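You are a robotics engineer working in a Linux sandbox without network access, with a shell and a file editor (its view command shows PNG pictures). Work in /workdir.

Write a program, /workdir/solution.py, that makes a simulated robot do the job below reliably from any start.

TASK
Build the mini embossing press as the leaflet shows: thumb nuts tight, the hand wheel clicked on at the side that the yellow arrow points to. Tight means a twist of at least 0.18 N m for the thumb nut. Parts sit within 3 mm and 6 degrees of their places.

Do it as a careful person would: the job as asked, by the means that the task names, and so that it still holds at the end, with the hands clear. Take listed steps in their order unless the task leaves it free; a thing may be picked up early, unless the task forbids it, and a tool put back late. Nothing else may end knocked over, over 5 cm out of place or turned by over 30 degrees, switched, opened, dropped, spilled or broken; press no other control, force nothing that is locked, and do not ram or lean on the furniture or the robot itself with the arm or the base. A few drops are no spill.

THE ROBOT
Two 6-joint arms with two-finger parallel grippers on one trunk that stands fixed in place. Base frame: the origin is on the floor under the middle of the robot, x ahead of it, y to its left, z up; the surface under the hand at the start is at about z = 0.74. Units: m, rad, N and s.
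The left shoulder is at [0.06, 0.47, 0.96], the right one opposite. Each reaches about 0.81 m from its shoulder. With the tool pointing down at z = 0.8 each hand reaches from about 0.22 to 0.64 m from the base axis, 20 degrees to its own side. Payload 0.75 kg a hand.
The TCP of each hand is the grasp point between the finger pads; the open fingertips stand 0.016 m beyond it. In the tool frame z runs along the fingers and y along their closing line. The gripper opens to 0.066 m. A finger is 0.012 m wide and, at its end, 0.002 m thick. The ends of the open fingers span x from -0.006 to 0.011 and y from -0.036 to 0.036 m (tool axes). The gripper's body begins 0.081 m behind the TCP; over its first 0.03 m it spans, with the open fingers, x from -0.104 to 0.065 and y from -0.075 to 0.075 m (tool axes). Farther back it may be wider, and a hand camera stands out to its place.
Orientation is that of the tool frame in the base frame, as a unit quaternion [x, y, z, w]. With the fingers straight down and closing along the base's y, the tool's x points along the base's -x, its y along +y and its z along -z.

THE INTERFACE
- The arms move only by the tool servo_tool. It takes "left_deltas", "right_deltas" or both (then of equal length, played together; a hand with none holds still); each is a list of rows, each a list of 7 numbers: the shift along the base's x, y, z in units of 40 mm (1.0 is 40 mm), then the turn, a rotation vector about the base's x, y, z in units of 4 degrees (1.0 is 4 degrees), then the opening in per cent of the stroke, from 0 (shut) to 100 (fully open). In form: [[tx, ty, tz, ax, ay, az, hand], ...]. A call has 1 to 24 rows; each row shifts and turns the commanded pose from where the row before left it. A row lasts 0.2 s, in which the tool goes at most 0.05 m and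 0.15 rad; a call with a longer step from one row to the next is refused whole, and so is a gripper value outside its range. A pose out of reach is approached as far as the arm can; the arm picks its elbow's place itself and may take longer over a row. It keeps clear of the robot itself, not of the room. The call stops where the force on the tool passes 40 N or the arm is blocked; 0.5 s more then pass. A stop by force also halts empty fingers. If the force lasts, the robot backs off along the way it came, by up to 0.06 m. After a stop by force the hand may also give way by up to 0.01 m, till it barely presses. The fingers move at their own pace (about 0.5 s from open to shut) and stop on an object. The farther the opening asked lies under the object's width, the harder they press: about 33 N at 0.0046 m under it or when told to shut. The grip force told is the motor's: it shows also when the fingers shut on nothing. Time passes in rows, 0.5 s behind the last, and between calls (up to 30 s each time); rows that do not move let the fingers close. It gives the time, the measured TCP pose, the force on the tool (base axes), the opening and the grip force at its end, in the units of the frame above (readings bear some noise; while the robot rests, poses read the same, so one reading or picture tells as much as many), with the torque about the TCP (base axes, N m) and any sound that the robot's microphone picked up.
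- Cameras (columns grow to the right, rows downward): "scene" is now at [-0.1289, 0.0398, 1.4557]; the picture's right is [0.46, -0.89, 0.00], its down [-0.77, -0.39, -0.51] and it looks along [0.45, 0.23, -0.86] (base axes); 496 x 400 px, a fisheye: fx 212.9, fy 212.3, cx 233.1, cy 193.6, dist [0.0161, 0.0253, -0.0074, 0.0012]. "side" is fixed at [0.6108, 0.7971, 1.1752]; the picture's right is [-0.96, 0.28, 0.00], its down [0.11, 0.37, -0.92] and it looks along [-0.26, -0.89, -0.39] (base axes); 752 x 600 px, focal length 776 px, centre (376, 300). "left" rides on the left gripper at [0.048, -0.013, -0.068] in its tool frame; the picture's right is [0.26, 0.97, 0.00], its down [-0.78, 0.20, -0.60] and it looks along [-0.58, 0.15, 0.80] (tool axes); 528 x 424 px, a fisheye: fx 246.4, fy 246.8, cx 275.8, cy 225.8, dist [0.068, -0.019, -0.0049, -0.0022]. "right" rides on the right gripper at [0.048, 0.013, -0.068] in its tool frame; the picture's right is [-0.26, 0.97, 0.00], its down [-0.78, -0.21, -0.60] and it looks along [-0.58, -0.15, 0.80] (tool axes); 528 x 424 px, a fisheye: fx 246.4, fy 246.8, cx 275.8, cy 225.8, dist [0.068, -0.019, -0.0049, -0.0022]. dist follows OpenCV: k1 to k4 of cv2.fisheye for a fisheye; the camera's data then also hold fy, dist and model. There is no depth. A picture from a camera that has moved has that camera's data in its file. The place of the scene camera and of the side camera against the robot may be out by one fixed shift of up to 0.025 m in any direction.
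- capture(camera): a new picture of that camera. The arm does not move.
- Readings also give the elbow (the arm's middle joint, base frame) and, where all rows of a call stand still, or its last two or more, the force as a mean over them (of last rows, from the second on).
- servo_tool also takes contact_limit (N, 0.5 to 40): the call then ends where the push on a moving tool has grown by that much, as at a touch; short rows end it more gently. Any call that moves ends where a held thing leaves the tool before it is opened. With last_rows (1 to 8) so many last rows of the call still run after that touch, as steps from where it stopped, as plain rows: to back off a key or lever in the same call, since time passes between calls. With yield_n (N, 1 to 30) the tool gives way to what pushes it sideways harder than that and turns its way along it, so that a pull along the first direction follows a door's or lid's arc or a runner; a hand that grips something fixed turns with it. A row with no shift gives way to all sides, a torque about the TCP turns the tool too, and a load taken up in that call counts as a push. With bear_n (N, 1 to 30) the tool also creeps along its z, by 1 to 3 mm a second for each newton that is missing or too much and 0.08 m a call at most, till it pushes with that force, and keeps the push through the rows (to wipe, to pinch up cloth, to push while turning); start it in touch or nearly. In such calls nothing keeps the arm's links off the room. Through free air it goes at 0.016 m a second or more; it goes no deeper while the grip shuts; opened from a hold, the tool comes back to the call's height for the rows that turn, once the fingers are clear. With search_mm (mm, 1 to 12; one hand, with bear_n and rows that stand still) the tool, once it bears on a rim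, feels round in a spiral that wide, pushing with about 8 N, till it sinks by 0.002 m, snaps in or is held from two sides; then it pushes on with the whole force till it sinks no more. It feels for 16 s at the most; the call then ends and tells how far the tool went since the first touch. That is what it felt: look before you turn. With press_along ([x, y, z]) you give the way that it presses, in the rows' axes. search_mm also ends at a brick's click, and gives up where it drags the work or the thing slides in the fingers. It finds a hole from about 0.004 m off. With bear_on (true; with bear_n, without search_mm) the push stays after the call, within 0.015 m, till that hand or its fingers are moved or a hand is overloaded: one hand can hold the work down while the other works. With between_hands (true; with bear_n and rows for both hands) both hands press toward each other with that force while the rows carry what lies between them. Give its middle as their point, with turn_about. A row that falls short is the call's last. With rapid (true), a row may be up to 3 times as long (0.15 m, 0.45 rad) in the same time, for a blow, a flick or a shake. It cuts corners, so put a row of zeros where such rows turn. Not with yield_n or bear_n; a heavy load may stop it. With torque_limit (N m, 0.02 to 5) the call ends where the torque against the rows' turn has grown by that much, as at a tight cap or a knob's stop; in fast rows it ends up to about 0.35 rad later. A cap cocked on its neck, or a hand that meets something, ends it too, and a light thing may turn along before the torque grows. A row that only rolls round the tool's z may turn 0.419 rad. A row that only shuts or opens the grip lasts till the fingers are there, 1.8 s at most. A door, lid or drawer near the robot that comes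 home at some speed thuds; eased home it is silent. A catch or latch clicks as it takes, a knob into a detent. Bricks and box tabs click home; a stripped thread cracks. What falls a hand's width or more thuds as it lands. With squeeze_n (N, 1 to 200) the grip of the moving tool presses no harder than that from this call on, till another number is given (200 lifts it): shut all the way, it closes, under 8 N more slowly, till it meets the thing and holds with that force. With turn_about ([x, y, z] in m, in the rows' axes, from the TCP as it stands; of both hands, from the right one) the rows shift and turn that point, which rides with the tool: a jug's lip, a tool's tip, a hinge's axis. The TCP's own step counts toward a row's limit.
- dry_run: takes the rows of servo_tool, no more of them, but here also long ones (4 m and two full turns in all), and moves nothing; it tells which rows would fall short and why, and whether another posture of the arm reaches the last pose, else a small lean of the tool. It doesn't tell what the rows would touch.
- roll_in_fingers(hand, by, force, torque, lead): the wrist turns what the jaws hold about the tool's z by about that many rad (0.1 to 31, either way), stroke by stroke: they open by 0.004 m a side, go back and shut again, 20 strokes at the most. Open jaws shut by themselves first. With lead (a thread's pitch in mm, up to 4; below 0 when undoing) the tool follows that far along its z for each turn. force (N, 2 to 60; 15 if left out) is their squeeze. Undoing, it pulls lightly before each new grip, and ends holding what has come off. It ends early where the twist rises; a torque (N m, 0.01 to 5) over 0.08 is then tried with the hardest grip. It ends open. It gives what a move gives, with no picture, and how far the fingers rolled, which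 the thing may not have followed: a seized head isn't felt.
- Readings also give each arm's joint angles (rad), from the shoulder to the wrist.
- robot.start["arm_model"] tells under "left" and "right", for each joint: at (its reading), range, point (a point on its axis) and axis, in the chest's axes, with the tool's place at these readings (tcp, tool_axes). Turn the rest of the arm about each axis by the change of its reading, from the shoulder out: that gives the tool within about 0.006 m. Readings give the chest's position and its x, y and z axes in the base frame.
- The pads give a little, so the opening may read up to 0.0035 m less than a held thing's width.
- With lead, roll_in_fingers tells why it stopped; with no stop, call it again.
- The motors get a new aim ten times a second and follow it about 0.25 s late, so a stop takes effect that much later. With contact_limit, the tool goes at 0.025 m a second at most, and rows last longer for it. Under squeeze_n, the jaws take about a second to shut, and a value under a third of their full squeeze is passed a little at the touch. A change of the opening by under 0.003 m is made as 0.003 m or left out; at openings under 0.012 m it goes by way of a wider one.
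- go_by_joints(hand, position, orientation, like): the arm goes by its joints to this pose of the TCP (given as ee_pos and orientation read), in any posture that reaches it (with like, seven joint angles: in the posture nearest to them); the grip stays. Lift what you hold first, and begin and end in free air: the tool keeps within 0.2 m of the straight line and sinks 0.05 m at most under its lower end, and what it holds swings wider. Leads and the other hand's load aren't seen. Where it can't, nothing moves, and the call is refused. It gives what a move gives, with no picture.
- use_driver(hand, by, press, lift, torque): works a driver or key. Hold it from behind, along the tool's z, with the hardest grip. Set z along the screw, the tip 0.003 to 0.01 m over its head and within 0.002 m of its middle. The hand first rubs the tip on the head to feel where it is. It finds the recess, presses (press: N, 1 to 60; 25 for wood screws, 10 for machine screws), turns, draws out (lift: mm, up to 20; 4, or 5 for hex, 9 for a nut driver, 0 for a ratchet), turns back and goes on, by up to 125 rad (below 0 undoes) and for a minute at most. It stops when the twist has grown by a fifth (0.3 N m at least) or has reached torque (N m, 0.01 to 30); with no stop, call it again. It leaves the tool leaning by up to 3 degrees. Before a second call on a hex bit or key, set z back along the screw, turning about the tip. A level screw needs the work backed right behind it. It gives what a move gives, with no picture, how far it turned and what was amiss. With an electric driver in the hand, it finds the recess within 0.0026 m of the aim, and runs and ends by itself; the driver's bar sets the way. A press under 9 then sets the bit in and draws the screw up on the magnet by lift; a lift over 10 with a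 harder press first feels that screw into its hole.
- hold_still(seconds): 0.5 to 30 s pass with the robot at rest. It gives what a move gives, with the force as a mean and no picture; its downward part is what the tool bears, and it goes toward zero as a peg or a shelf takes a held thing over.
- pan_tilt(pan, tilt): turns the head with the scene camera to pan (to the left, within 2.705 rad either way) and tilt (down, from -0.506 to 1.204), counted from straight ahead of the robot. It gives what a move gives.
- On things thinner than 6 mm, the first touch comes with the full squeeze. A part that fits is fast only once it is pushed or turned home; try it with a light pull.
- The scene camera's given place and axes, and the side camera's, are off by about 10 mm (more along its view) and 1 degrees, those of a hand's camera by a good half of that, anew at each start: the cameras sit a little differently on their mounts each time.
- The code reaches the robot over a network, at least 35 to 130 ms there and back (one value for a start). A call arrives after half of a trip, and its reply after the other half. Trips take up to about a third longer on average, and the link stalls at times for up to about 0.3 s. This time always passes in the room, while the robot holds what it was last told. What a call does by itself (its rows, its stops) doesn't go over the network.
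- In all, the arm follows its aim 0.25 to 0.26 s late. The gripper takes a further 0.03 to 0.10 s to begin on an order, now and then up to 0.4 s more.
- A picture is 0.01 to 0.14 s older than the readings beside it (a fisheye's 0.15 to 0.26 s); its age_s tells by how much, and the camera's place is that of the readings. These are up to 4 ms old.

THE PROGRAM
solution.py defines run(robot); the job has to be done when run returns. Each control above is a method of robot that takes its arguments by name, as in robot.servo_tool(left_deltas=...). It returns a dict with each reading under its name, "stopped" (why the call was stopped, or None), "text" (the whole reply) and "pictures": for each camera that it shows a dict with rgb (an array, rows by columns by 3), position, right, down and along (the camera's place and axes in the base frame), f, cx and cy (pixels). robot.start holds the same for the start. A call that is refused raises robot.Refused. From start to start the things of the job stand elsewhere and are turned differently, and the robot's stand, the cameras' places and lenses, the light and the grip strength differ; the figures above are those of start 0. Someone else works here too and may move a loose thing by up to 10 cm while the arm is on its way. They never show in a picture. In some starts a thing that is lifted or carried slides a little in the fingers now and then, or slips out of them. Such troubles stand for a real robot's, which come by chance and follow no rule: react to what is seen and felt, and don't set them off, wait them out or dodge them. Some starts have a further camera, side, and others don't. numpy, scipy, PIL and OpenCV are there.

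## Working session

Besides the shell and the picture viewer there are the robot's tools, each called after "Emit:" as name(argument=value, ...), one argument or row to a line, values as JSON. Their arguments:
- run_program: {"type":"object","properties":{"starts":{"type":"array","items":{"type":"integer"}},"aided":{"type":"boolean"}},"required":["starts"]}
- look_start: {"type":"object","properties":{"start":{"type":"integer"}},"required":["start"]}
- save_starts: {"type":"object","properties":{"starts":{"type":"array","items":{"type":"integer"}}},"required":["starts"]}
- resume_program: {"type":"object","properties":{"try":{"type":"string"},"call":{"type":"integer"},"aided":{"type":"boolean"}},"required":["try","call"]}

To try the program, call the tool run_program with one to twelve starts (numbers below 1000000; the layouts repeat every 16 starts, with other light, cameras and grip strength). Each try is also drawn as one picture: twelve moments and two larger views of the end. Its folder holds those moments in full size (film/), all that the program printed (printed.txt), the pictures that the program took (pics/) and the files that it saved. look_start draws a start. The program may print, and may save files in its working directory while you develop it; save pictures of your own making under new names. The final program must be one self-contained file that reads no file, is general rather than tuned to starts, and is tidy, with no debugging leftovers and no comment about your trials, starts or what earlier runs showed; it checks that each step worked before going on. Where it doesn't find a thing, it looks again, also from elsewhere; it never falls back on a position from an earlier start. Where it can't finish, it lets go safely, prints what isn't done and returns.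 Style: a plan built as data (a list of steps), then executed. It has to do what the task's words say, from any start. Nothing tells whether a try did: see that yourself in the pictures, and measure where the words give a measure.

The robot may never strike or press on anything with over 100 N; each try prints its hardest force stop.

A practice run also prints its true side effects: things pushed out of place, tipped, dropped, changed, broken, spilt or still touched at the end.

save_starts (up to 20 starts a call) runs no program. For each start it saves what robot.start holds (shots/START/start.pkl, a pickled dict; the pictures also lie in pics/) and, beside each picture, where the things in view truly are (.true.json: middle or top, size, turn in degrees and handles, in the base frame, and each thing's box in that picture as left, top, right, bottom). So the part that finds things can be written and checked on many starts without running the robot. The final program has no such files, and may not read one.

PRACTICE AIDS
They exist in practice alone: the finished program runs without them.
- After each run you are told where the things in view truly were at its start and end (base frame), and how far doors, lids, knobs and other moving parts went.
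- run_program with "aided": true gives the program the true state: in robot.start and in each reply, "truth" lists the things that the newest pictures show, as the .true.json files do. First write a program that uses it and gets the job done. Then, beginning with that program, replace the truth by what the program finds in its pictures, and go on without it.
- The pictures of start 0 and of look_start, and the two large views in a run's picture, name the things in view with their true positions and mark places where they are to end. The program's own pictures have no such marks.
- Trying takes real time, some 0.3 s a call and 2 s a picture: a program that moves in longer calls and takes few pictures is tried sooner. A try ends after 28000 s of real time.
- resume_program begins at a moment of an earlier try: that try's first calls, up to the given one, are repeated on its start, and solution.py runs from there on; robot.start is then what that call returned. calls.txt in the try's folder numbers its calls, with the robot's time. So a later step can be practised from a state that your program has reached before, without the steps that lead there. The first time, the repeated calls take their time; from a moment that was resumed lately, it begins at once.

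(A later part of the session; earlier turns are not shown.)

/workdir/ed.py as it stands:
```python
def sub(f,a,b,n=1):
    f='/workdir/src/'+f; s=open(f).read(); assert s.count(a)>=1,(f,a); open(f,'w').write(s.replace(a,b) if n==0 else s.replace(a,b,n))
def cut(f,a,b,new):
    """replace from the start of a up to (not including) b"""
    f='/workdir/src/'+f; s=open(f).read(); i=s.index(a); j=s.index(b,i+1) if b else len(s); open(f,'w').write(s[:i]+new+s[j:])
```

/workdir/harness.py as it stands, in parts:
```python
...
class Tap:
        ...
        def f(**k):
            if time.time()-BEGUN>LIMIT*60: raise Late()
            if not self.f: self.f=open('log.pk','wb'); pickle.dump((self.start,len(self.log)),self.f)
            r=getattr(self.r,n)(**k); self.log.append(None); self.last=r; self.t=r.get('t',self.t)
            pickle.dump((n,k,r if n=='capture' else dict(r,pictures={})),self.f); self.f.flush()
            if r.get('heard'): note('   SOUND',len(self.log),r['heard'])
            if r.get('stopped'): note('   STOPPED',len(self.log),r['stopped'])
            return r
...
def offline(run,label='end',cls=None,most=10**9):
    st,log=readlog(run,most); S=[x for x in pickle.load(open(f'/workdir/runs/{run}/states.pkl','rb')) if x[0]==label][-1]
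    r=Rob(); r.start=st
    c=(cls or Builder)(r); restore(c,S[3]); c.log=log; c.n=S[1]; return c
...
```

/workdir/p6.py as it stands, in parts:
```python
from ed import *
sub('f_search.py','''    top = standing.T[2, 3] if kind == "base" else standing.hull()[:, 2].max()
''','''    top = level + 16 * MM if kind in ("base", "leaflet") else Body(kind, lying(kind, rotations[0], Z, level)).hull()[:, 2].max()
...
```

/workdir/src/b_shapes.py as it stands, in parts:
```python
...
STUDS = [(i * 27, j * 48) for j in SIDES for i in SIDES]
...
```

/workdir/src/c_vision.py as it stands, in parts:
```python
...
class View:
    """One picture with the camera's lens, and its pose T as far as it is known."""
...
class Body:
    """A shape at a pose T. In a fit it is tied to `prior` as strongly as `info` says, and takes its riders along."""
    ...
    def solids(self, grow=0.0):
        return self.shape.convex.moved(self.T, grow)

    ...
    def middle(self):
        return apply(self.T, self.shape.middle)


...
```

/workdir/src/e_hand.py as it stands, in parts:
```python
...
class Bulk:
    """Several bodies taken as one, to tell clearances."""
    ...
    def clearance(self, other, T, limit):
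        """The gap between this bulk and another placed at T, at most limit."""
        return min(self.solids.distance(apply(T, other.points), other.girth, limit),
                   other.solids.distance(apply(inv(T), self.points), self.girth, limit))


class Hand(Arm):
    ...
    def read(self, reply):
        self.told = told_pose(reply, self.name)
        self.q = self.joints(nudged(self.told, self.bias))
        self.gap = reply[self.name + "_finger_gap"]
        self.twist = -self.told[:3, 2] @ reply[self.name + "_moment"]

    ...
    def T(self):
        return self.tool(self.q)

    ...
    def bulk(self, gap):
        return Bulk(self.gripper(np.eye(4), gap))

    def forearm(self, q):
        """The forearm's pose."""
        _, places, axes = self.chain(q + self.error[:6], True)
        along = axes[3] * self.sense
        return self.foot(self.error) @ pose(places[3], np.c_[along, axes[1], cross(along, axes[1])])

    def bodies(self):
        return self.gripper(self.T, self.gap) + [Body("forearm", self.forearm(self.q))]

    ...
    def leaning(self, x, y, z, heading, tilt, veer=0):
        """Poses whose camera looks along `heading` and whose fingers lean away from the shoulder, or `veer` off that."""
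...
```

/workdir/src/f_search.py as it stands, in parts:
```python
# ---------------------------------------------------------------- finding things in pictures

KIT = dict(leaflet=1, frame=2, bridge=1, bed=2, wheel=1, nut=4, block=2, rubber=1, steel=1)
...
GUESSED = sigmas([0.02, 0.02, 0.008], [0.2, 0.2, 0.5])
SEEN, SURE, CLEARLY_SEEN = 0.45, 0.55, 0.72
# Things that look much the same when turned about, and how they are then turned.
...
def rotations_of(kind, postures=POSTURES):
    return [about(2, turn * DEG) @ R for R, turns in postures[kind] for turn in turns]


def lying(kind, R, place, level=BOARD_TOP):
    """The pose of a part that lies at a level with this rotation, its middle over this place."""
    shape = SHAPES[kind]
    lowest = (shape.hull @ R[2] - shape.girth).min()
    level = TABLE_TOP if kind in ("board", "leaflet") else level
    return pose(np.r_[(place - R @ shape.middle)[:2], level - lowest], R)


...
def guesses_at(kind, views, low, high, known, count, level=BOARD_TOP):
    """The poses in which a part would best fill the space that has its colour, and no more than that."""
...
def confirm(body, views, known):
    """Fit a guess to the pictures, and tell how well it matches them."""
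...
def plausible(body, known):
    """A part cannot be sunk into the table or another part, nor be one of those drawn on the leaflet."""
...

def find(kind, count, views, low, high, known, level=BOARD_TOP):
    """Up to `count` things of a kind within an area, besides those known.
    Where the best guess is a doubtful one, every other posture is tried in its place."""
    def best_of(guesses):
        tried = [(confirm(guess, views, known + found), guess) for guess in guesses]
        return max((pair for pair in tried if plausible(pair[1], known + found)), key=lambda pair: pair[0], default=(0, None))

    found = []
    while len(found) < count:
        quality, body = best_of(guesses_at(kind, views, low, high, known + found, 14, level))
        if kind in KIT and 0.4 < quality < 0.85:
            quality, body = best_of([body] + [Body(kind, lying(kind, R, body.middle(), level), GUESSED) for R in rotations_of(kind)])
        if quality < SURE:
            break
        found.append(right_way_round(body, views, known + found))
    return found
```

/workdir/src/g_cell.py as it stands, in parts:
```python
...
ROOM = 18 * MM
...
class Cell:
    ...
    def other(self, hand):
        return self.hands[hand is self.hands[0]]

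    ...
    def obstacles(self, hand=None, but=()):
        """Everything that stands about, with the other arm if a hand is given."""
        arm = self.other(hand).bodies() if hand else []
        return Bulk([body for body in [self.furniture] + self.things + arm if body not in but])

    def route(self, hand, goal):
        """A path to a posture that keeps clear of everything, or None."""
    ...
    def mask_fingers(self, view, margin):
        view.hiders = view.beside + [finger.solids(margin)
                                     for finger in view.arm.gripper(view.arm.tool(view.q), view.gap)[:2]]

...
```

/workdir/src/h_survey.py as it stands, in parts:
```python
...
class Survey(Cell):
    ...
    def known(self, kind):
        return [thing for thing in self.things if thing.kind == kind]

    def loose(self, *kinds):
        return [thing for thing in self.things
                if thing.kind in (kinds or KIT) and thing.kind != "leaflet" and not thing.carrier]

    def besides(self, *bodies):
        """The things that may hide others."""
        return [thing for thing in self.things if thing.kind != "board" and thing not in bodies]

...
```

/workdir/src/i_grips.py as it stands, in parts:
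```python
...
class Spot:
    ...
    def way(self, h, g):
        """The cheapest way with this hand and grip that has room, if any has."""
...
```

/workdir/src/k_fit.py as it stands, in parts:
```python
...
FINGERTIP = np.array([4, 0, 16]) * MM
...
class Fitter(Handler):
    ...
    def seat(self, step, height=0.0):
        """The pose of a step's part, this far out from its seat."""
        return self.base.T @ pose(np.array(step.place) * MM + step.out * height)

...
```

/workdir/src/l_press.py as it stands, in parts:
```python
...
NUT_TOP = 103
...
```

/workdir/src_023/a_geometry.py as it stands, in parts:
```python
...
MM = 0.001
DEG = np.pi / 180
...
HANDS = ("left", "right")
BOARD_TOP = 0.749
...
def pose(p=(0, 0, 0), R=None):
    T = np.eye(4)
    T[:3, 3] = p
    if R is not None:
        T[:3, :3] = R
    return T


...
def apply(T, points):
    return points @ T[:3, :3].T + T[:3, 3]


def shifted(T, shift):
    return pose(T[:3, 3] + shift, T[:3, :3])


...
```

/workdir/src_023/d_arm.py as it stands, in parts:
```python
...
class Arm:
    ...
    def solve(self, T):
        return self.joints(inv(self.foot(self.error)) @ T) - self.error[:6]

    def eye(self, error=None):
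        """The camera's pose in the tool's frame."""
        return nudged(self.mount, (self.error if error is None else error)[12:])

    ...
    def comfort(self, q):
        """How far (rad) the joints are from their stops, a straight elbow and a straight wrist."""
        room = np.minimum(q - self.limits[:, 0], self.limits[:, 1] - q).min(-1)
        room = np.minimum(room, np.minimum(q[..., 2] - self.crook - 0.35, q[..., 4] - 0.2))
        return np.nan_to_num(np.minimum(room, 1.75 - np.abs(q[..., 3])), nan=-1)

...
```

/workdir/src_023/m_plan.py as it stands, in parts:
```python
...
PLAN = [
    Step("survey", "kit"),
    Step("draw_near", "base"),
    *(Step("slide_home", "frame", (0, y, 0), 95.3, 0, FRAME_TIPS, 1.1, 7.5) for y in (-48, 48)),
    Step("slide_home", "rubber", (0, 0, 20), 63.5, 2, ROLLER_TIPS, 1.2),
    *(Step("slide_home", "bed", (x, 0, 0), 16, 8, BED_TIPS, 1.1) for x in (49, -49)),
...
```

View /workdir/v/a.png

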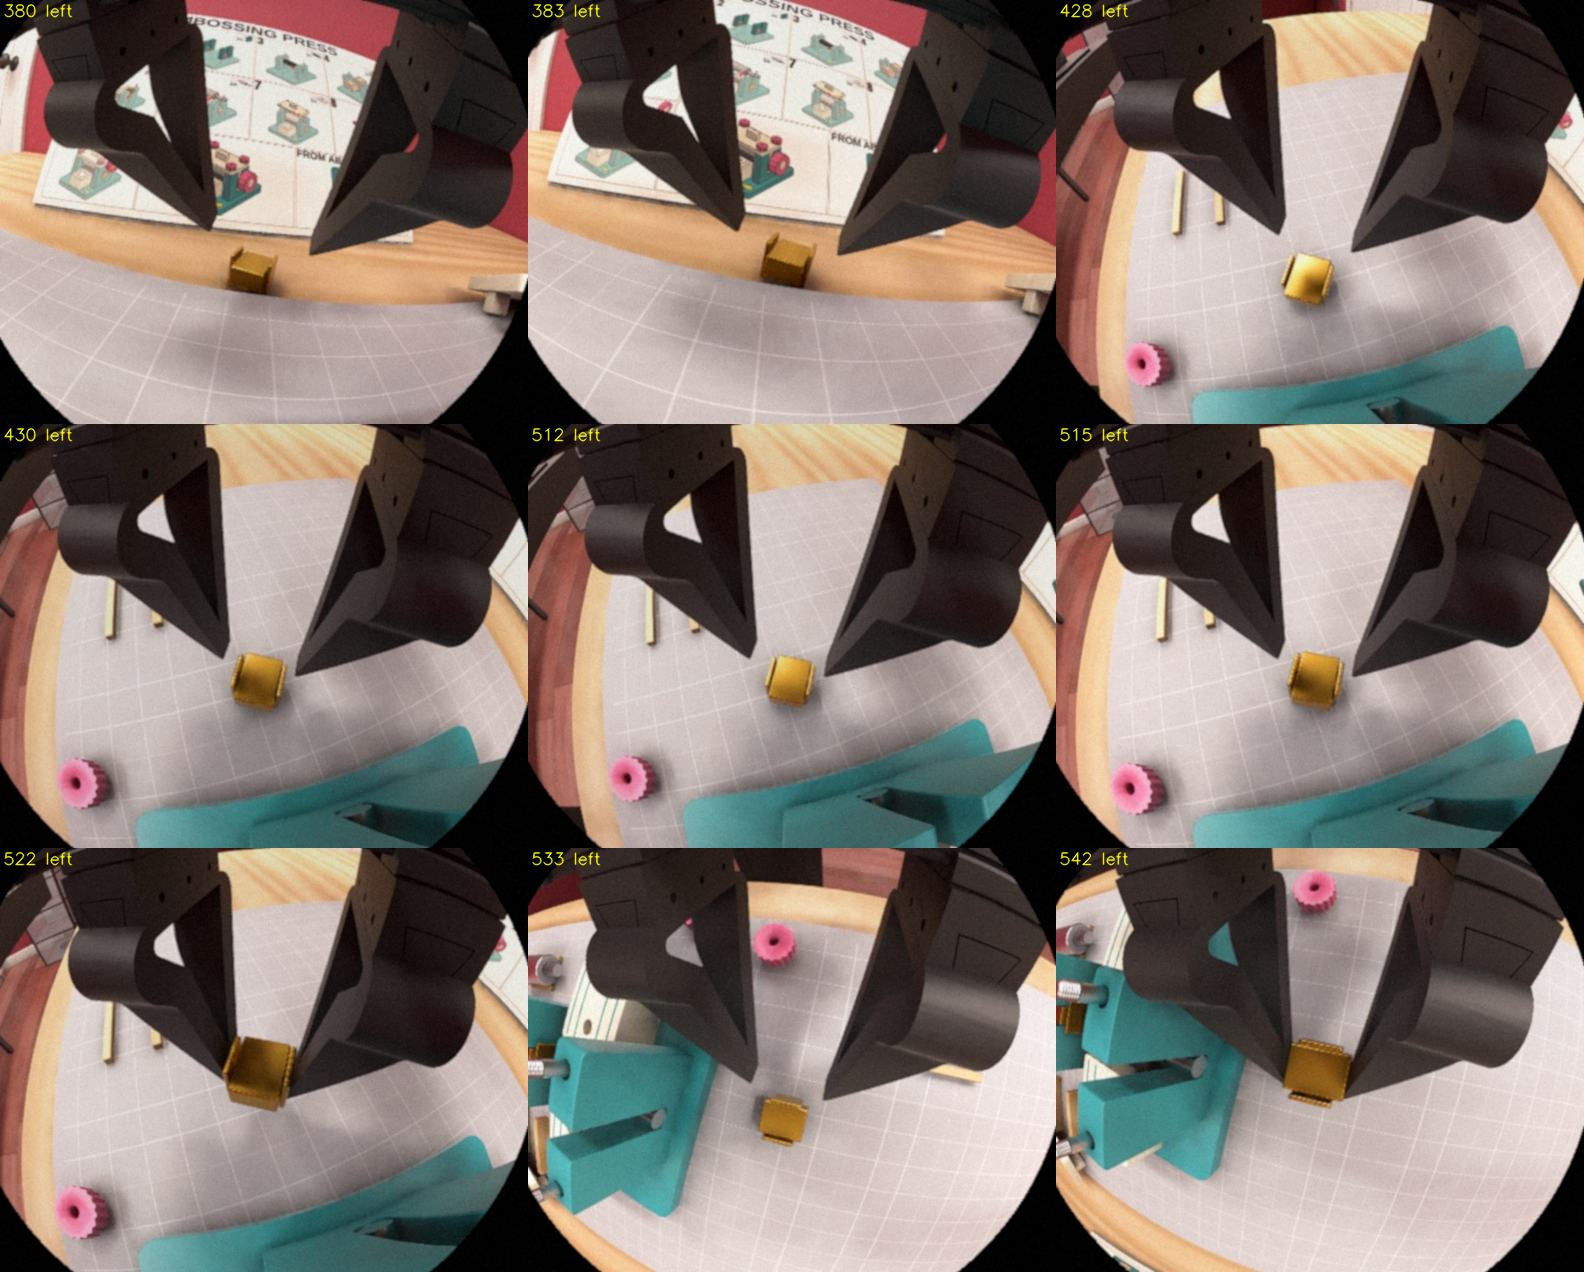

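```bash
cd /workdir; cp -r src src_024; cat ed.py; cat > e6.py <<'E'
from ed import *
cut('f_search.py','def find(kind','        if quality < SURE:\n            break\n        found','''def best_of(guesses, views, known):
    """How well the best of these guesses matches the pictures, and that guess."""
    tried = [(confirm(guess, views, known), guess) for guess in guesses]
    return max((pair for pair in tried if plausible(pair[1], known)), key=lambda pair: pair[0], default=(0, None))


def all_postures(body, level):
    """Guesses that the thing in a body's place lies some other way."""
    return [Body(body.kind, lying(body.kind, R, body.middle(), level), GUESSED) for R in rotations_of(body.kind)]


def find(kind, count, views, low, high, known, level=BOARD_TOP):
    """Up to `count` things of a kind within an area, besides those known.
    Where the best guess is a doubtful one, every other posture is tried in its place."""
    found = []
    while len(found) < count:
        quality, body = best_of(guesses_at(kind, views, low, high, known + found, 14, level), views, known + found)
        if kind in KIT and 0.4 < quality < BEYOND_DOUBT:
            quality, body = best_of([body] + all_postures(body, level), views, known + found)
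''')
sub('f_search.py','SEEN, SURE, CLEARLY_SEEN = 0.45, 0.55, 0.72','SEEN, SURE, CLEARLY_SEEN, BEYOND_DOUBT = 0.45, 0.55, 0.72, 0.85')
E
python e6.py; tail -28 src/f_search.py
cat > t82.py <<'E'
from dev import *
c=offline('024_start68',8)
def view(i):
    while c.log[i][0]!='capture': i+=1
    h=c.hands[HANDS.index(c.log[i][1]['camera'])]; j=i
    while c.log[j][0]=='capture': j-=1
    for g in c.hands: g.read(c.log[j][2])
    v=View(c.log[i][2]['pictures'][h.name],h); v.gap=h.gap; v.beside=[b.solids() for b in c.other(h).bodies()[:3]]; c.mask_fingers(v,MM); return v
b=c.loose('block')[0]
for name,idx in (('stock',range(397,426)),('stock',range(440,470)),('pinch',[428]),('pinch',[430]),('pinch',[472]),('pinch',[512]),('pinch',[533])):
    V=[view(i) for i in idx if c.log[i][0]=='capture']
    t=time.time()
    if name=='stock': f=find('block',1,V,c.low,c.high,c.besides(b))[0]
    else:
        h=V[0].arm; p=apply(h.T,[0,0,0.05]); f=find('block',1,V,p[:2]-.06,p[:2]+.06,c.besides(b))[0]
    t=time.time(); out=[]
    for g in all_postures(f,BOARD_TOP): q=confirm(g,V,c.besides(b)); out.append(q)
    print(name,f.T[:3,3]*1000,f.T[2,:3],np.array(out),round(time.time()-t,1))
E
OMP_NUM_THREADS=1 python t82.py
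```

```text
def sub(f,a,b,n=1):
    f='/workdir/src/'+f; s=open(f).read(); assert s.count(a)>=1,(f,a); open(f,'w').write(s.replace(a,b) if n==0 else s.replace(a,b,n))
def cut(f,a,b,new):
    """replace from the start of a up to (not including) b"""
    f='/workdir/src/'+f; s=open(f).read(); i=s.index(a); j=s.index(b,i+1) if b else len(s); open(f,'w').write(s[:i]+new+s[j:])
    return max(rivals, key=lambda rival: match(fit(views, [rival], [rival], (4, 3, 2), known)))


def best_of(guesses, views, known):
    """How well the best of these guesses matches the pictures, and that guess."""
    tried = [(confirm(guess, views, known), guess) for guess in guesses]
    return max((pair for pair in tried if plausible(pair[1], known)), key=lambda pair: pair[0], default=(0, None))


def all_postures(body, level):
    """Guesses that the thing in a body's place lies some other way."""
    return [Body(body.kind, lying(body.kind, R, body.middle(), level), GUESSED) for R in rotations_of(body.kind)]


def find(kind, count, views, low, high, known, level=BOARD_TOP):
    """Up to `count` things of a kind within an area, besides those known.
    Where the best guess is a doubtful one, every other posture is tried in its place."""
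    found = []
    while len(found) < count:
        quality, body = best_of(guesses_at(kind, views, low, high, known + found, 14, level), views, known + found)
        if kind in KIT and 0.4 < quality < BEYOND_DOUBT:
            quality, body = best_of([body] + all_postures(body, level), views, known + found)
        if quality < SURE:
            break
        found.append(right_way_round(body, views, known + found))
    return found


stock [412.08 143.28 759.87] [-1.   -0.01 -0.  ] [0.43 0.58 0.57 0.56 0.47 0.53 0.47 0.47 0.61 0.48 0.49 0.55 0.52 0.8  0.8  0.8  0.5  0.61] 0.9
stock [413.04 143.27 759.35] [-1.   -0.    0.05] [0.43 0.58 0.54 0.58 0.48 0.47 0.5  0.46 0.57 0.49 0.49 0.58 0.53 0.77 0.77 0.77 0.52 0.62] 0.9
pinch [413.9  143.5  756.36] [-0.98 -0.2   0.07] [0.36 0.25 0.59 0.34 0.33 0.46 0.35 0.34 0.52 0.41 0.34 0.53 0.42 0.35 0.71 0.3  0.34 0.49] 0.2
pinch [411.7  143.68 759.82] [-1.   -0.01  0.06] [0.35 0.4  0.7  0.39 0.42 0.51 0.44 0.42 0.82 0.4  0.4  0.54 0.47 0.52 0.89 0.42 0.38 0.53] 0.2
pinch [412.54 143.12 760.12] [-1.    0.01  0.06] [0.31 0.47 0.71 0.62 0.32 0.63 0.47 0.41 0.7  0.5  0.41 0.55 0.39 0.53 0.83 0.8  0.5  0.75] 0.2
pinch [412.26 143.4  759.6 ] [-1.   -0.01  0.04] [0.31 0.39 0.64 0.38 0.31 0.5  0.41 0.43 0.6  0.37 0.46 0.55 0.42 0.53 0.84 0.51 0.49 0.63] 0.2
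pinch [411.96 140.71 760.71] [-0.99 -0.12  0.01] [0.5  0.33 0.35 0.45 0.37 0.3  0.53 0.37 0.38 0.54 0.42 0.39 0.65 0.4  0.45 0.79 0.45 0.39] 0.2
```

```bash
cd /workdir; grep -n "def ride" -B22 -A14 src/a_geometry.py src/c_vision.py | cut -d- -f3- | cut -c1-150 | head -70; awk '/MARK 19 /{f=1} f' runs/024_start76/notes.txt | grep -v "trim\|swoop" | cut -c1-170 | head -60; grep -B14 -A8 "no clear way home" runs/024_start69/notes.txt | cut -c1-330
```

```text
    size = 6

    def __init__(self, kind, T, info=None):
        self.kind, self.shape, self.T, self.prior, self.info = kind, SHAPES[kind], T, T, info
        self.carrier, self.riders = None, []

    def loosen(self, shift, turn):
        self.prior, self.info = self.T, sigmas(shift, turn)
        return self

    def tie(self):
        return between(self.prior, self.T), [(self, np.eye(6))]

    def put(self, T):
        for rider in self.riders:
            rider.T = T @ inv(self.T) @ rider.T
        self.T = T

    def move(self, step):
        axle = self.T[:3, :3] @ self.shape.axle
        self.put(nudged(self.T, step - np.r_[0 * Z, axle * (axle @ step[3:])]))

src/c_vision.py:138:    def ride(self, carrier):
        if self.carrier:
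            self.carrier.riders.remove(self)
        self.carrier = carrier
        if carrier:
            carrier.riders.append(self)

    def solids(self, grow=0.0):
        return self.shape.convex.moved(self.T, grow)

    def hull(self):
        return apply(self.T, self.shape.hull)

    def middle(self):
        return apply(self.T, self.shape.middle)
MARK 19 846 1821.5 cpu 130 00:56 279
STEP wheel (0, -63, 57) ['right6'] 0.21 1822 846
  locate wheel 0.83 0.83 [-0.67 -0.41  0.79] [ 0.45 -0.    0.65] False
  locate wheel 0.79 0.79 [0.42 0.2  0.27] [0.13 0.   0.06] False
  gap 51.3 53.4
  locate wheel 0.63 0.63 [-0.06  0.66 -1.02] [-0.22  0.01 -0.04] True
  locate wheel 0.64 0.63 [-0.15 -0.1   0.19] [-0.    0.    0.06] True
  observer 0.93
  measure 1 0.7 [0.82 0.7 ] [ 0.01  0.03 -0.06] [-0.07  0.03  0.  ] [-0.11 -0.33  0.08]
  measure 1 0.66 [0.81 0.66] [-0.1  -0.13  0.14] [ 0.3  -0.12  0.09] [0.04 0.36 0.11]
   dip [-0.26 -8.65  2.13] [0.41 0.16 0.17]
  measure 1 0.63 [0.81 0.63] [-0.11 -0.12  0.17] [ 0.13 -0.05 -0.06] [ 0.16 -0.05 -0.15]
  entered 0 [-0.43 -8.8   2.25] [0.59 0.2  0.12]
  brace None
  pushed 0.0 [ 0.63 -1.3   0.26] [-0.28 -0.32  0.15] [247.91  59.02 972.05]
  pushed 1.5 [ 0.43 -0.5   1.28] [-0.21 -0.22  0.07] [248.01  58.92 972.05]
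  pushed 3.0 [ 0.6  -0.1   1.48] [-0.21 -0.21  0.07] [248.01  58.92 972.05]
  pushed 4.5 [0.63 0.08 1.64] [ 0.01 -0.09  0.08] [248.1   58.82 972.05]
  pushed 6.0 [0.39 0.37 1.99] [0.15 0.1  0.09] [248.1   58.82 972.05]
  pushed 7.5 [-1.1   6.    2.81] [ 1.5  -0.14 -0.29] [248.1   58.82 972.05]
  pushed 9.0 [-1.13  6.26  2.97] [ 1.63  0.06 -0.28] [248.1   58.72 972.05]
  pushed 10.5 [-3.31  8.78  3.75] [ 2.28  0.6  -0.6 ] [248.2   58.72 972.05]
  pulled [-1.6  -5.24 -2.54]
  back [-0.52 -0.73 -0.8 ]
  measure 3 0.69 [0.69 0.79] [-2.07  3.68  1.98] [ 7.9  -3.03 -1.33] [1.4  7.78 0.43]
  seated [ 0.19 -5.19  1.47] [8.54 0.21 0.25]
TROUBLE the wheel is not seated 889      return getattr(self, step.action)(hops[0], step)            ~~~~~~~~~~~~~~~~~~~~~~~~~~^^^^^^^^^^^^^^^   File "solution.py", line 
  lacking {}
  lacking {} 14
STEP wheel (0, -63, 57) ['right6'] 0.24 1956 922
  locate wheel 0.79 0.79 [-1.02 -0.56  1.81] [ 0.65 -0.21 -0.28] False
  locate wheel 0.8 0.8 [0.01 0.1  0.06] [ 0.14 -0.05 -0.03] False
  gap 51.3 53.4
  locate wheel 0.61 0.57 [-0.13  0.62 -2.99] [-7.61  3.25 -0.06] True
  locate wheel 0.62 0.17 [ 0.12  0.05 -0.37] [-0.54  0.21  0.05] True
  observer 0.99
  measure 1 0.71 [0.86 0.71] [ 0.47  0.38 -0.71] [-0.38  0.16 -0.09] [-0.2   0.64  0.14]
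  measure 1 0.69 [0.83 0.69] [ 0.27  0.15 -0.3 ] [-0.29  0.12  0.01] [-0.03  0.32 -0.08]
   dip [ 0.01 -7.37  1.85] [ 0.33 -0.09 -0.33]
  measure 1 0.62 [0.82 0.62] [-0.07 -0.11  0.12] [ 0.02 -0.01 -0.04] [ 0.09 -0.17  0.02]
  entered 0 [-0.41 -7.34  1.73] [ 0.34 -0.18 -0.44]
  brace [0.8  0.53 1.41 0.07 1.03 2.34]
  pushed 0.0 [ 0.18 -0.63 -0.63] [-0.5  -0.32 -0.21] [407.89  90.8  883.86]
  pushed 1.5 [ 0.48 -0.42 -0.27] [-0.36 -0.12 -0.18] [407.87  90.94 883.8 ]
  pushed 3.0 [0.72 0.02 0.33] [-0.36 -0.12 -0.17] [407.95  91.1  883.82]
  pushed 4.5 [0.86 0.19 0.53] [-0.36 -0.12 -0.17] [408.02  91.15 883.85]
   SOUND 956 snap
  pushed 6.0 [0.75 1.17 0.77] [ 0.1   0.13 -0.07] [408.17  91.22 883.82]
  pulled [-1.45 -2.24 -0.88]
  back [-0.48  0.28  0.38]
  measure 1 0.74 [0.74 0.79] [-0.41 -0.7   1.77] [ 0.48 -0.2  -0.08] [-0.01 -0.44 -0.06]
  seated [ 0.06 -0.42  1.8 ] [0.55 0.18 0.05]
MARK 20 963 2027.0 cpu 141 01:03 279
MARK end 965 2035.3 cpu 142 01:03 279
  measure 1 0.74 [0.82 0.74] [-0.07 -0.02 -0.09] [-0.07  0.05 -0.04] [ 0.19 -0.    0.03]
   trim [ 1.31 -1.37  2.26] [-0.51 -0.21  0.33]
  measure 1 0.74 [0.81 0.74] [0.02 0.04 0.01] [ 0.03 -0.02 -0.01] [0.11 0.24 0.38]
   swoop 0.65 [-0.64 -0.32 20.16] [ 0.07 -0.2  -0.03]
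   swoop 1.72 [-0.09  1.82 18.  ] [-0.04  0.04 -0.26]
   swoop 0.34 [ 0.02  0.37 17.25] [-0.04  0.26 -0.02]
   dip [-0.12  0.36 12.23] [0.06 0.15 0.19]
  measure 1 0.77 [0.8  0.77] [0.   0.02 0.04] [ 0.03  0.06 -0.06] [ 0.42  0.02 -0.24]
  entered 0 [-0.46  0.19 12.26] [0.11 0.17 0.1 ]
  advance 8.0 [ 0.1  -0.23 10.28] [-0.01 -0.1   0.11]
  measure 1 0.83 [0.83 0.87] [-0.47 -0.03  0.83] [-0.51  1.15  0.13] [-0.34  0.21  0.09]
  seated [-0.12 -0.34  0.85] [-0.59  1.02  0.02]
MARK 6 245 526.2 cpu 69 00:10 274
STEP bed (-49, 0, 0) ['right18', 'left18'] 3.09 526 245
TROUBLE no clear way home for the left arm 245      self.take(hops[0])     ~~~~~~~~~^^^^^^^^^   File "solution.py", line 1886, in take     self.pinch(hop)     ~~~~~~~~~~^^^^^   File "solution.py", line 1870, in pinch     self.park(self.other(hand))     ~~~~~~~~~^^^^^^^^^^^^^^^^^^   File "solution.py", line 1355, in park     rais
  lacking {}
  lacking {} 14
STEP bed (-49, 0, 0) ['right24', 'left18'] 3.01 600 277
  locate bed 0.92 0.92 [-0.29  0.14  0.08] [ 0.35 -0.32  0.16] False
   trim [-0.26 -0.74 -0.45] [ 0.04 -0.12 -0.36]
  locate bed 0.88 0.88 [ 0.07 -0.14 -0.04] [ 0.15 -0.05  0.1 ] False
   trim [-1.26  0.42 -0.92] [ 0.19 -0.07  0.1 ]
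  gap 56.6 58.0
```

```bash
cd /workdir; for r in runs/02[1-4]_*; do echo "${r#runs/} $(awk '/MARK 19 /{f=1} f' $r/notes.txt 2>/dev/null | grep "SOUND\|pulled\|brace None\|seated\|pushed" | awk '/pushed/{p=$2; next} {if (p) printf "[p %s] ", p; p=""; printf "%s ", $0}' | sed 's/   */ /g' | cut -c1-200)"; done | grep pulled
```

```text
021_start36 [p 4.5] SOUND 1107 snap [p 6.0] pulled [ 0.69 -3. -0.33] seated [-0.1 -2.2 0.16] [-0.17 -0.08 -0.02] 
021_start39 [p 4.5] SOUND 1607 snap [p 6.0] pulled [-0.05 -2.57 -0.27] seated [-0.42 -2.01 0.79] [-0.04 -0.02 0.23] 
022_start40 [p 4.5] SOUND 1056 snap [p 6.0] pulled [-0.43 -3.58 0.95] seated [-0.15 0.17 0.15] [-1.07 -0.4 -0.14] 
023_start50 [p 4.5] SOUND 965 snap [p 6.0] pulled [ 0.7 -1.85 0.2 ] seated [0.23 0.69 0.6 ] [-0.48 -0.23 -0.18] 
023_start51 [p 6.0] SOUND 1142 snap [p 7.5] pulled [-0.78 -2.94 0.15] seated [-1.23 0.78 -0.32] [-1.57 -0.01 -0.85] 
023_start58 [p 4.5] SOUND 999 snap [p 6.0] pulled [ 0.66 -3.47 -0.1 ] seated [-0.42 -0.3 0.57] [-1.92 -0.11 -0.35] 
023_start59 [p 3.0] SOUND 869 snap [p 4.5] pulled [0.01 0.05 0.34] seated [-0.76 0.37 0.93] [-1.32 -0.14 -0.17] 
023_start62 [p 4.5] SOUND 892 snap [p 6.0] pulled [ 0.02 -2.73 -0.49] seated [-0.48 0.44 -0.19] [-0.91 -0.19 -0.05] 
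023_start63 [p 4.5] SOUND 903 snap [p 6.0] pulled [ 0.59 -3.33 0.28] seated [0.64 0.58 0.33] [-1.05 -0.39 -0.41] 
024_start64 [p 4.5] SOUND 951 snap [p 6.0] pulled [ 1.11 -2.45 0.07] seated [-0.31 0.92 0.26] [-0.28 -0.13 0.35] 
024_start65 [p 3.0] SOUND 850 snap [p 4.5] pulled [-0.08 -1.19 -0.39] seated [0.35 0.61 0.47] [-0.58 -0.18 0.15] 
024_start69 [p 6.0] SOUND 939 snap [p 7.5] pulled [0.81 0.48 0.81] seated [0.58 0. 1.98] [0.02 0.14 0.39] 
024_start70 [p 4.5] SOUND 898 snap [p 6.0] pulled [ 0.79 -2.47 -0.38] seated [-0.41 0.77 0.27] [-0.26 -0.25 -0.48] 
024_start71 [p 3.0] SOUND 1146 snap [p 4.5] pulled [-0.25 0.17 0.69] seated [-0.31 -0.03 0.36] [-0.72 -0.37 0.32] 
024_start72 [p 4.5] SOUND 872 snap [p 6.0] pulled [ 0.03 -3.27 -1.42] seated [-0.56 0.51 -0.13] [-0.73 -0.14 -0.26] 
024_start73 [p 4.5] SOUND 851 snap [p 6.0] pulled [ 0.42 -3.02 -1.17] seated [-0. 0.61 0.85] [-0.65 -0.54 -0.11] 
024_start75  brace None [p 3.0] SOUND 998 snap [p 4.5] pulled [-0.28 -2.34 0.32] seated [-1.16 0.23 -1.03] [-0.97 -0.36 -0.42] 
024_start76  brace None [p 10.5] pulled [-1.6 -5.24 -2.54] seated [ 0.19 -5.19 1.47] [8.54 0.21 0.25] TROUBLE the wheel is not seated 889 return getattr(self, step.action)(hops[0], step) ~~~~~~~~~~~~~~~~~~~~~~~~~
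024_start77 [p 4.5] SOUND 919 snap [p 6.0] pulled [ 1.23 -1.64 0.03] seated [-0.74 0.22 -0.26] [-0.81 0.7 -0.67] 
024_start79  brace None [p 4.5] SOUND 888 snap [p 6.0] pulled [ 0.9 -3.16 0.54] seated [-0.36 0.3 -0.41] [-1.05 -0.28 -0.08] 
```

```bash
cd /workdir; cat > t83.py <<'E'
from dev import *
import re
for run in sys.argv[1:]:
    c=offline(run,19); step=PLAN[19]
    N=open(f'runs/{run}/notes.txt').read().split('MARK 19')[1]
    i=c.n
    while not (c.log[i][0]=='servo_tool' and 'left_deltas' in c.log[i][1] and 'right_deltas' in c.log[i][1]) and i<len(c.log)-1: i+=1
    j=c.n
    while not (c.log[j][0]=='servo_tool' and abs(c.log[j][2]['right_finger_gap']-.051)<.004 and c.log[j][2]['left_finger_gap']<.003): j+=1
    for h in c.hands: h.read(c.log[j][2]); h.want=h.q
    hand,other=c.hands[1],c.hands[0]; w=c.loose('wheel')[0]; w.T=c.seat(step,8*MM)
    print(run,j,c.base.T[:3,3],np.degrees(np.arctan2(c.base.T[1,0],c.base.T[0,0])),other.T[:3,3],other.gap)
    hand=other; hand.opening=0
    tops = apply(c.base.T, np.array([(x, y, NUT_TOP) for x, y in STUDS if y > 0]) * MM).T[..., None, None, None]
    headings, tilts, veers = np.meshgrid(np.arange(0, 360, 30) * DEG, np.arange(0, 41, 10) * DEG, [0, 0.5, 0.9])
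    tools = hand.leaning(*tops, headings, tilts, hand.side * veers) @ pose(-FINGERTIP)
    merit = np.minimum(hand.comfort(hand.solve(tools)), 0.4) - 0.3 * np.abs(tilts - 25*DEG) - 0.05 * veers
    world = c.obstacles(hand); n=0
    for k in np.argsort(-merit, None)[:np.count_nonzero(merit > 0.05)]:
        tool = tools.reshape(-1, 4, 4)[k]
        near, above = shifted(tool, 1.2 * ROOM * Z), shifted(tool, 25 * MM * Z)
        cl=world.clearance(hand.bulk(0), near, ROOM)
        if cl>=ROOM:
            n+=1; p=c.route(hand,hand.solve(above))
            if n<4 or p: print('  ',k,round(merit.ravel()[k],2),bool(p), world.clearance(Bulk([Body("forearm", np.eye(4))]),hand.forearm(hand.solve(above)),.05))
            if p or n>6: break
    print('  cands',np.count_nonzero(merit > 0.05),n, 'start room',world.clearance(hand.bulk(0),hand.T,.05),world.clearance(Bulk([Body("forearm", np.eye(4))]),hand.forearm(hand.q),.05))
E
OMP_NUM_THREADS=1 python t83.py 024_start75 024_start76 024_start79 024_start77
```

```text
024_start75 992 [ 0.42 -0.13  0.77] -2.9806155461342487 [ 0.33 -0.1   0.99] 0.0
  cands 104 0 start room 0.05 0.05
024_start76 872 [0.36 0.04 0.77] -21.55433746424507 [0.25 0.06 0.97] 0.0
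  cands 313 0 start room 0.05 0.05
024_start79 881 [ 0.44 -0.14  0.77] -1.6828753683353883 [ 0.37 -0.1   0.92] 0.0
  cands 72 0 start room 0.047339982019869206 0.05
024_start77 909 [ 0.38 -0.08  0.77] -0.05848004964813336 [ 0.29 -0.06  0.98] 0.0
   60 0.32 True 0.05
  cands 230 1 start room 0.05 0.05
```

```bash
cd /workdir; python - <<'E'
s=open('t83.py').read()
s=s[:s.index("    world = c.obstacles")]+'''    rows=[]
    arm=Bulk(c.other(hand).bodies()); W=c.obstacles()
    for k in np.argsort(-merit, None)[:np.count_nonzero(merit > 0.05)]:
        tool = tools.reshape(-1, 4, 4)[k]
        near = shifted(tool, 1.2 * ROOM * Z); q=hand.solve(tool)
        rows.append((k,merit.ravel()[k],1000*arm.clearance(hand.bulk(0),tool,.05),1000*arm.clearance(Bulk([Body("forearm", np.eye(4))]),hand.forearm(q),.05),1000*W.clearance(hand.bulk(0),near,.05),np.degrees(tilts.ravel()[k%tilts.size])))
    rows=np.array(rows); print(rows[np.argsort(-rows[:,2:5].min(1))[:5]])
'''
open('t84.py','w').write(s)
E
OMP_NUM_THREADS=1 python t84.py 024_start75 024_start76 024_start79 024_start77
```

```text
024_start75 992 [ 0.42 -0.13  0.77] -2.9806155461342487 [ 0.33 -0.1   0.99] 0.0
[[ 88.     0.06  50.    50.    16.35  20.  ]
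 [ 75.     0.17  50.    50.    15.98  20.  ]
 [ 93.     0.17  50.    50.    15.98  20.  ]
 [102.     0.12  20.25  50.    15.47  20.  ]
 [ 87.     0.21  50.    50.    15.4   20.  ]]
024_start76 872 [0.36 0.04 0.77] -21.55433746424507 [0.25 0.06 0.97] 0.0
[[ 84.     0.1   15.93  50.    16.42  20.  ]
 [157.     0.19  19.65  50.    15.07  40.  ]
 [124.     0.34  15.05  50.    15.29  30.  ]
 [120.     0.1   21.92  50.    15.03  30.  ]
 [163.     0.19  18.65  50.    14.68  40.  ]]
024_start79 881 [ 0.44 -0.14  0.77] -1.6828753683353883 [ 0.37 -0.1   0.92] 0.0
[[124.     0.26  50.    50.    15.34  30.  ]
 [342.     0.3   50.    50.    15.13  40.  ]
 [309.     0.05  50.    50.    15.07  30.  ]
 [333.     0.3   50.    50.    14.91  40.  ]
 [343.     0.16  47.57  50.    14.9   40.  ]]
024_start77 909 [ 0.38 -0.08  0.77] -0.05848004964813336 [ 0.29 -0.06  0.98] 0.0
[[36.    0.32 33.32 50.   18.81 10.  ]
 [42.    0.32 44.33 50.   18.81 10.  ]
 [51.    0.32 50.   50.   18.81 10.  ]
 [60.    0.32 31.85 50.   18.81 10.  ]
 [69.    0.32 37.59 50.   18.81 10.  ]]
```

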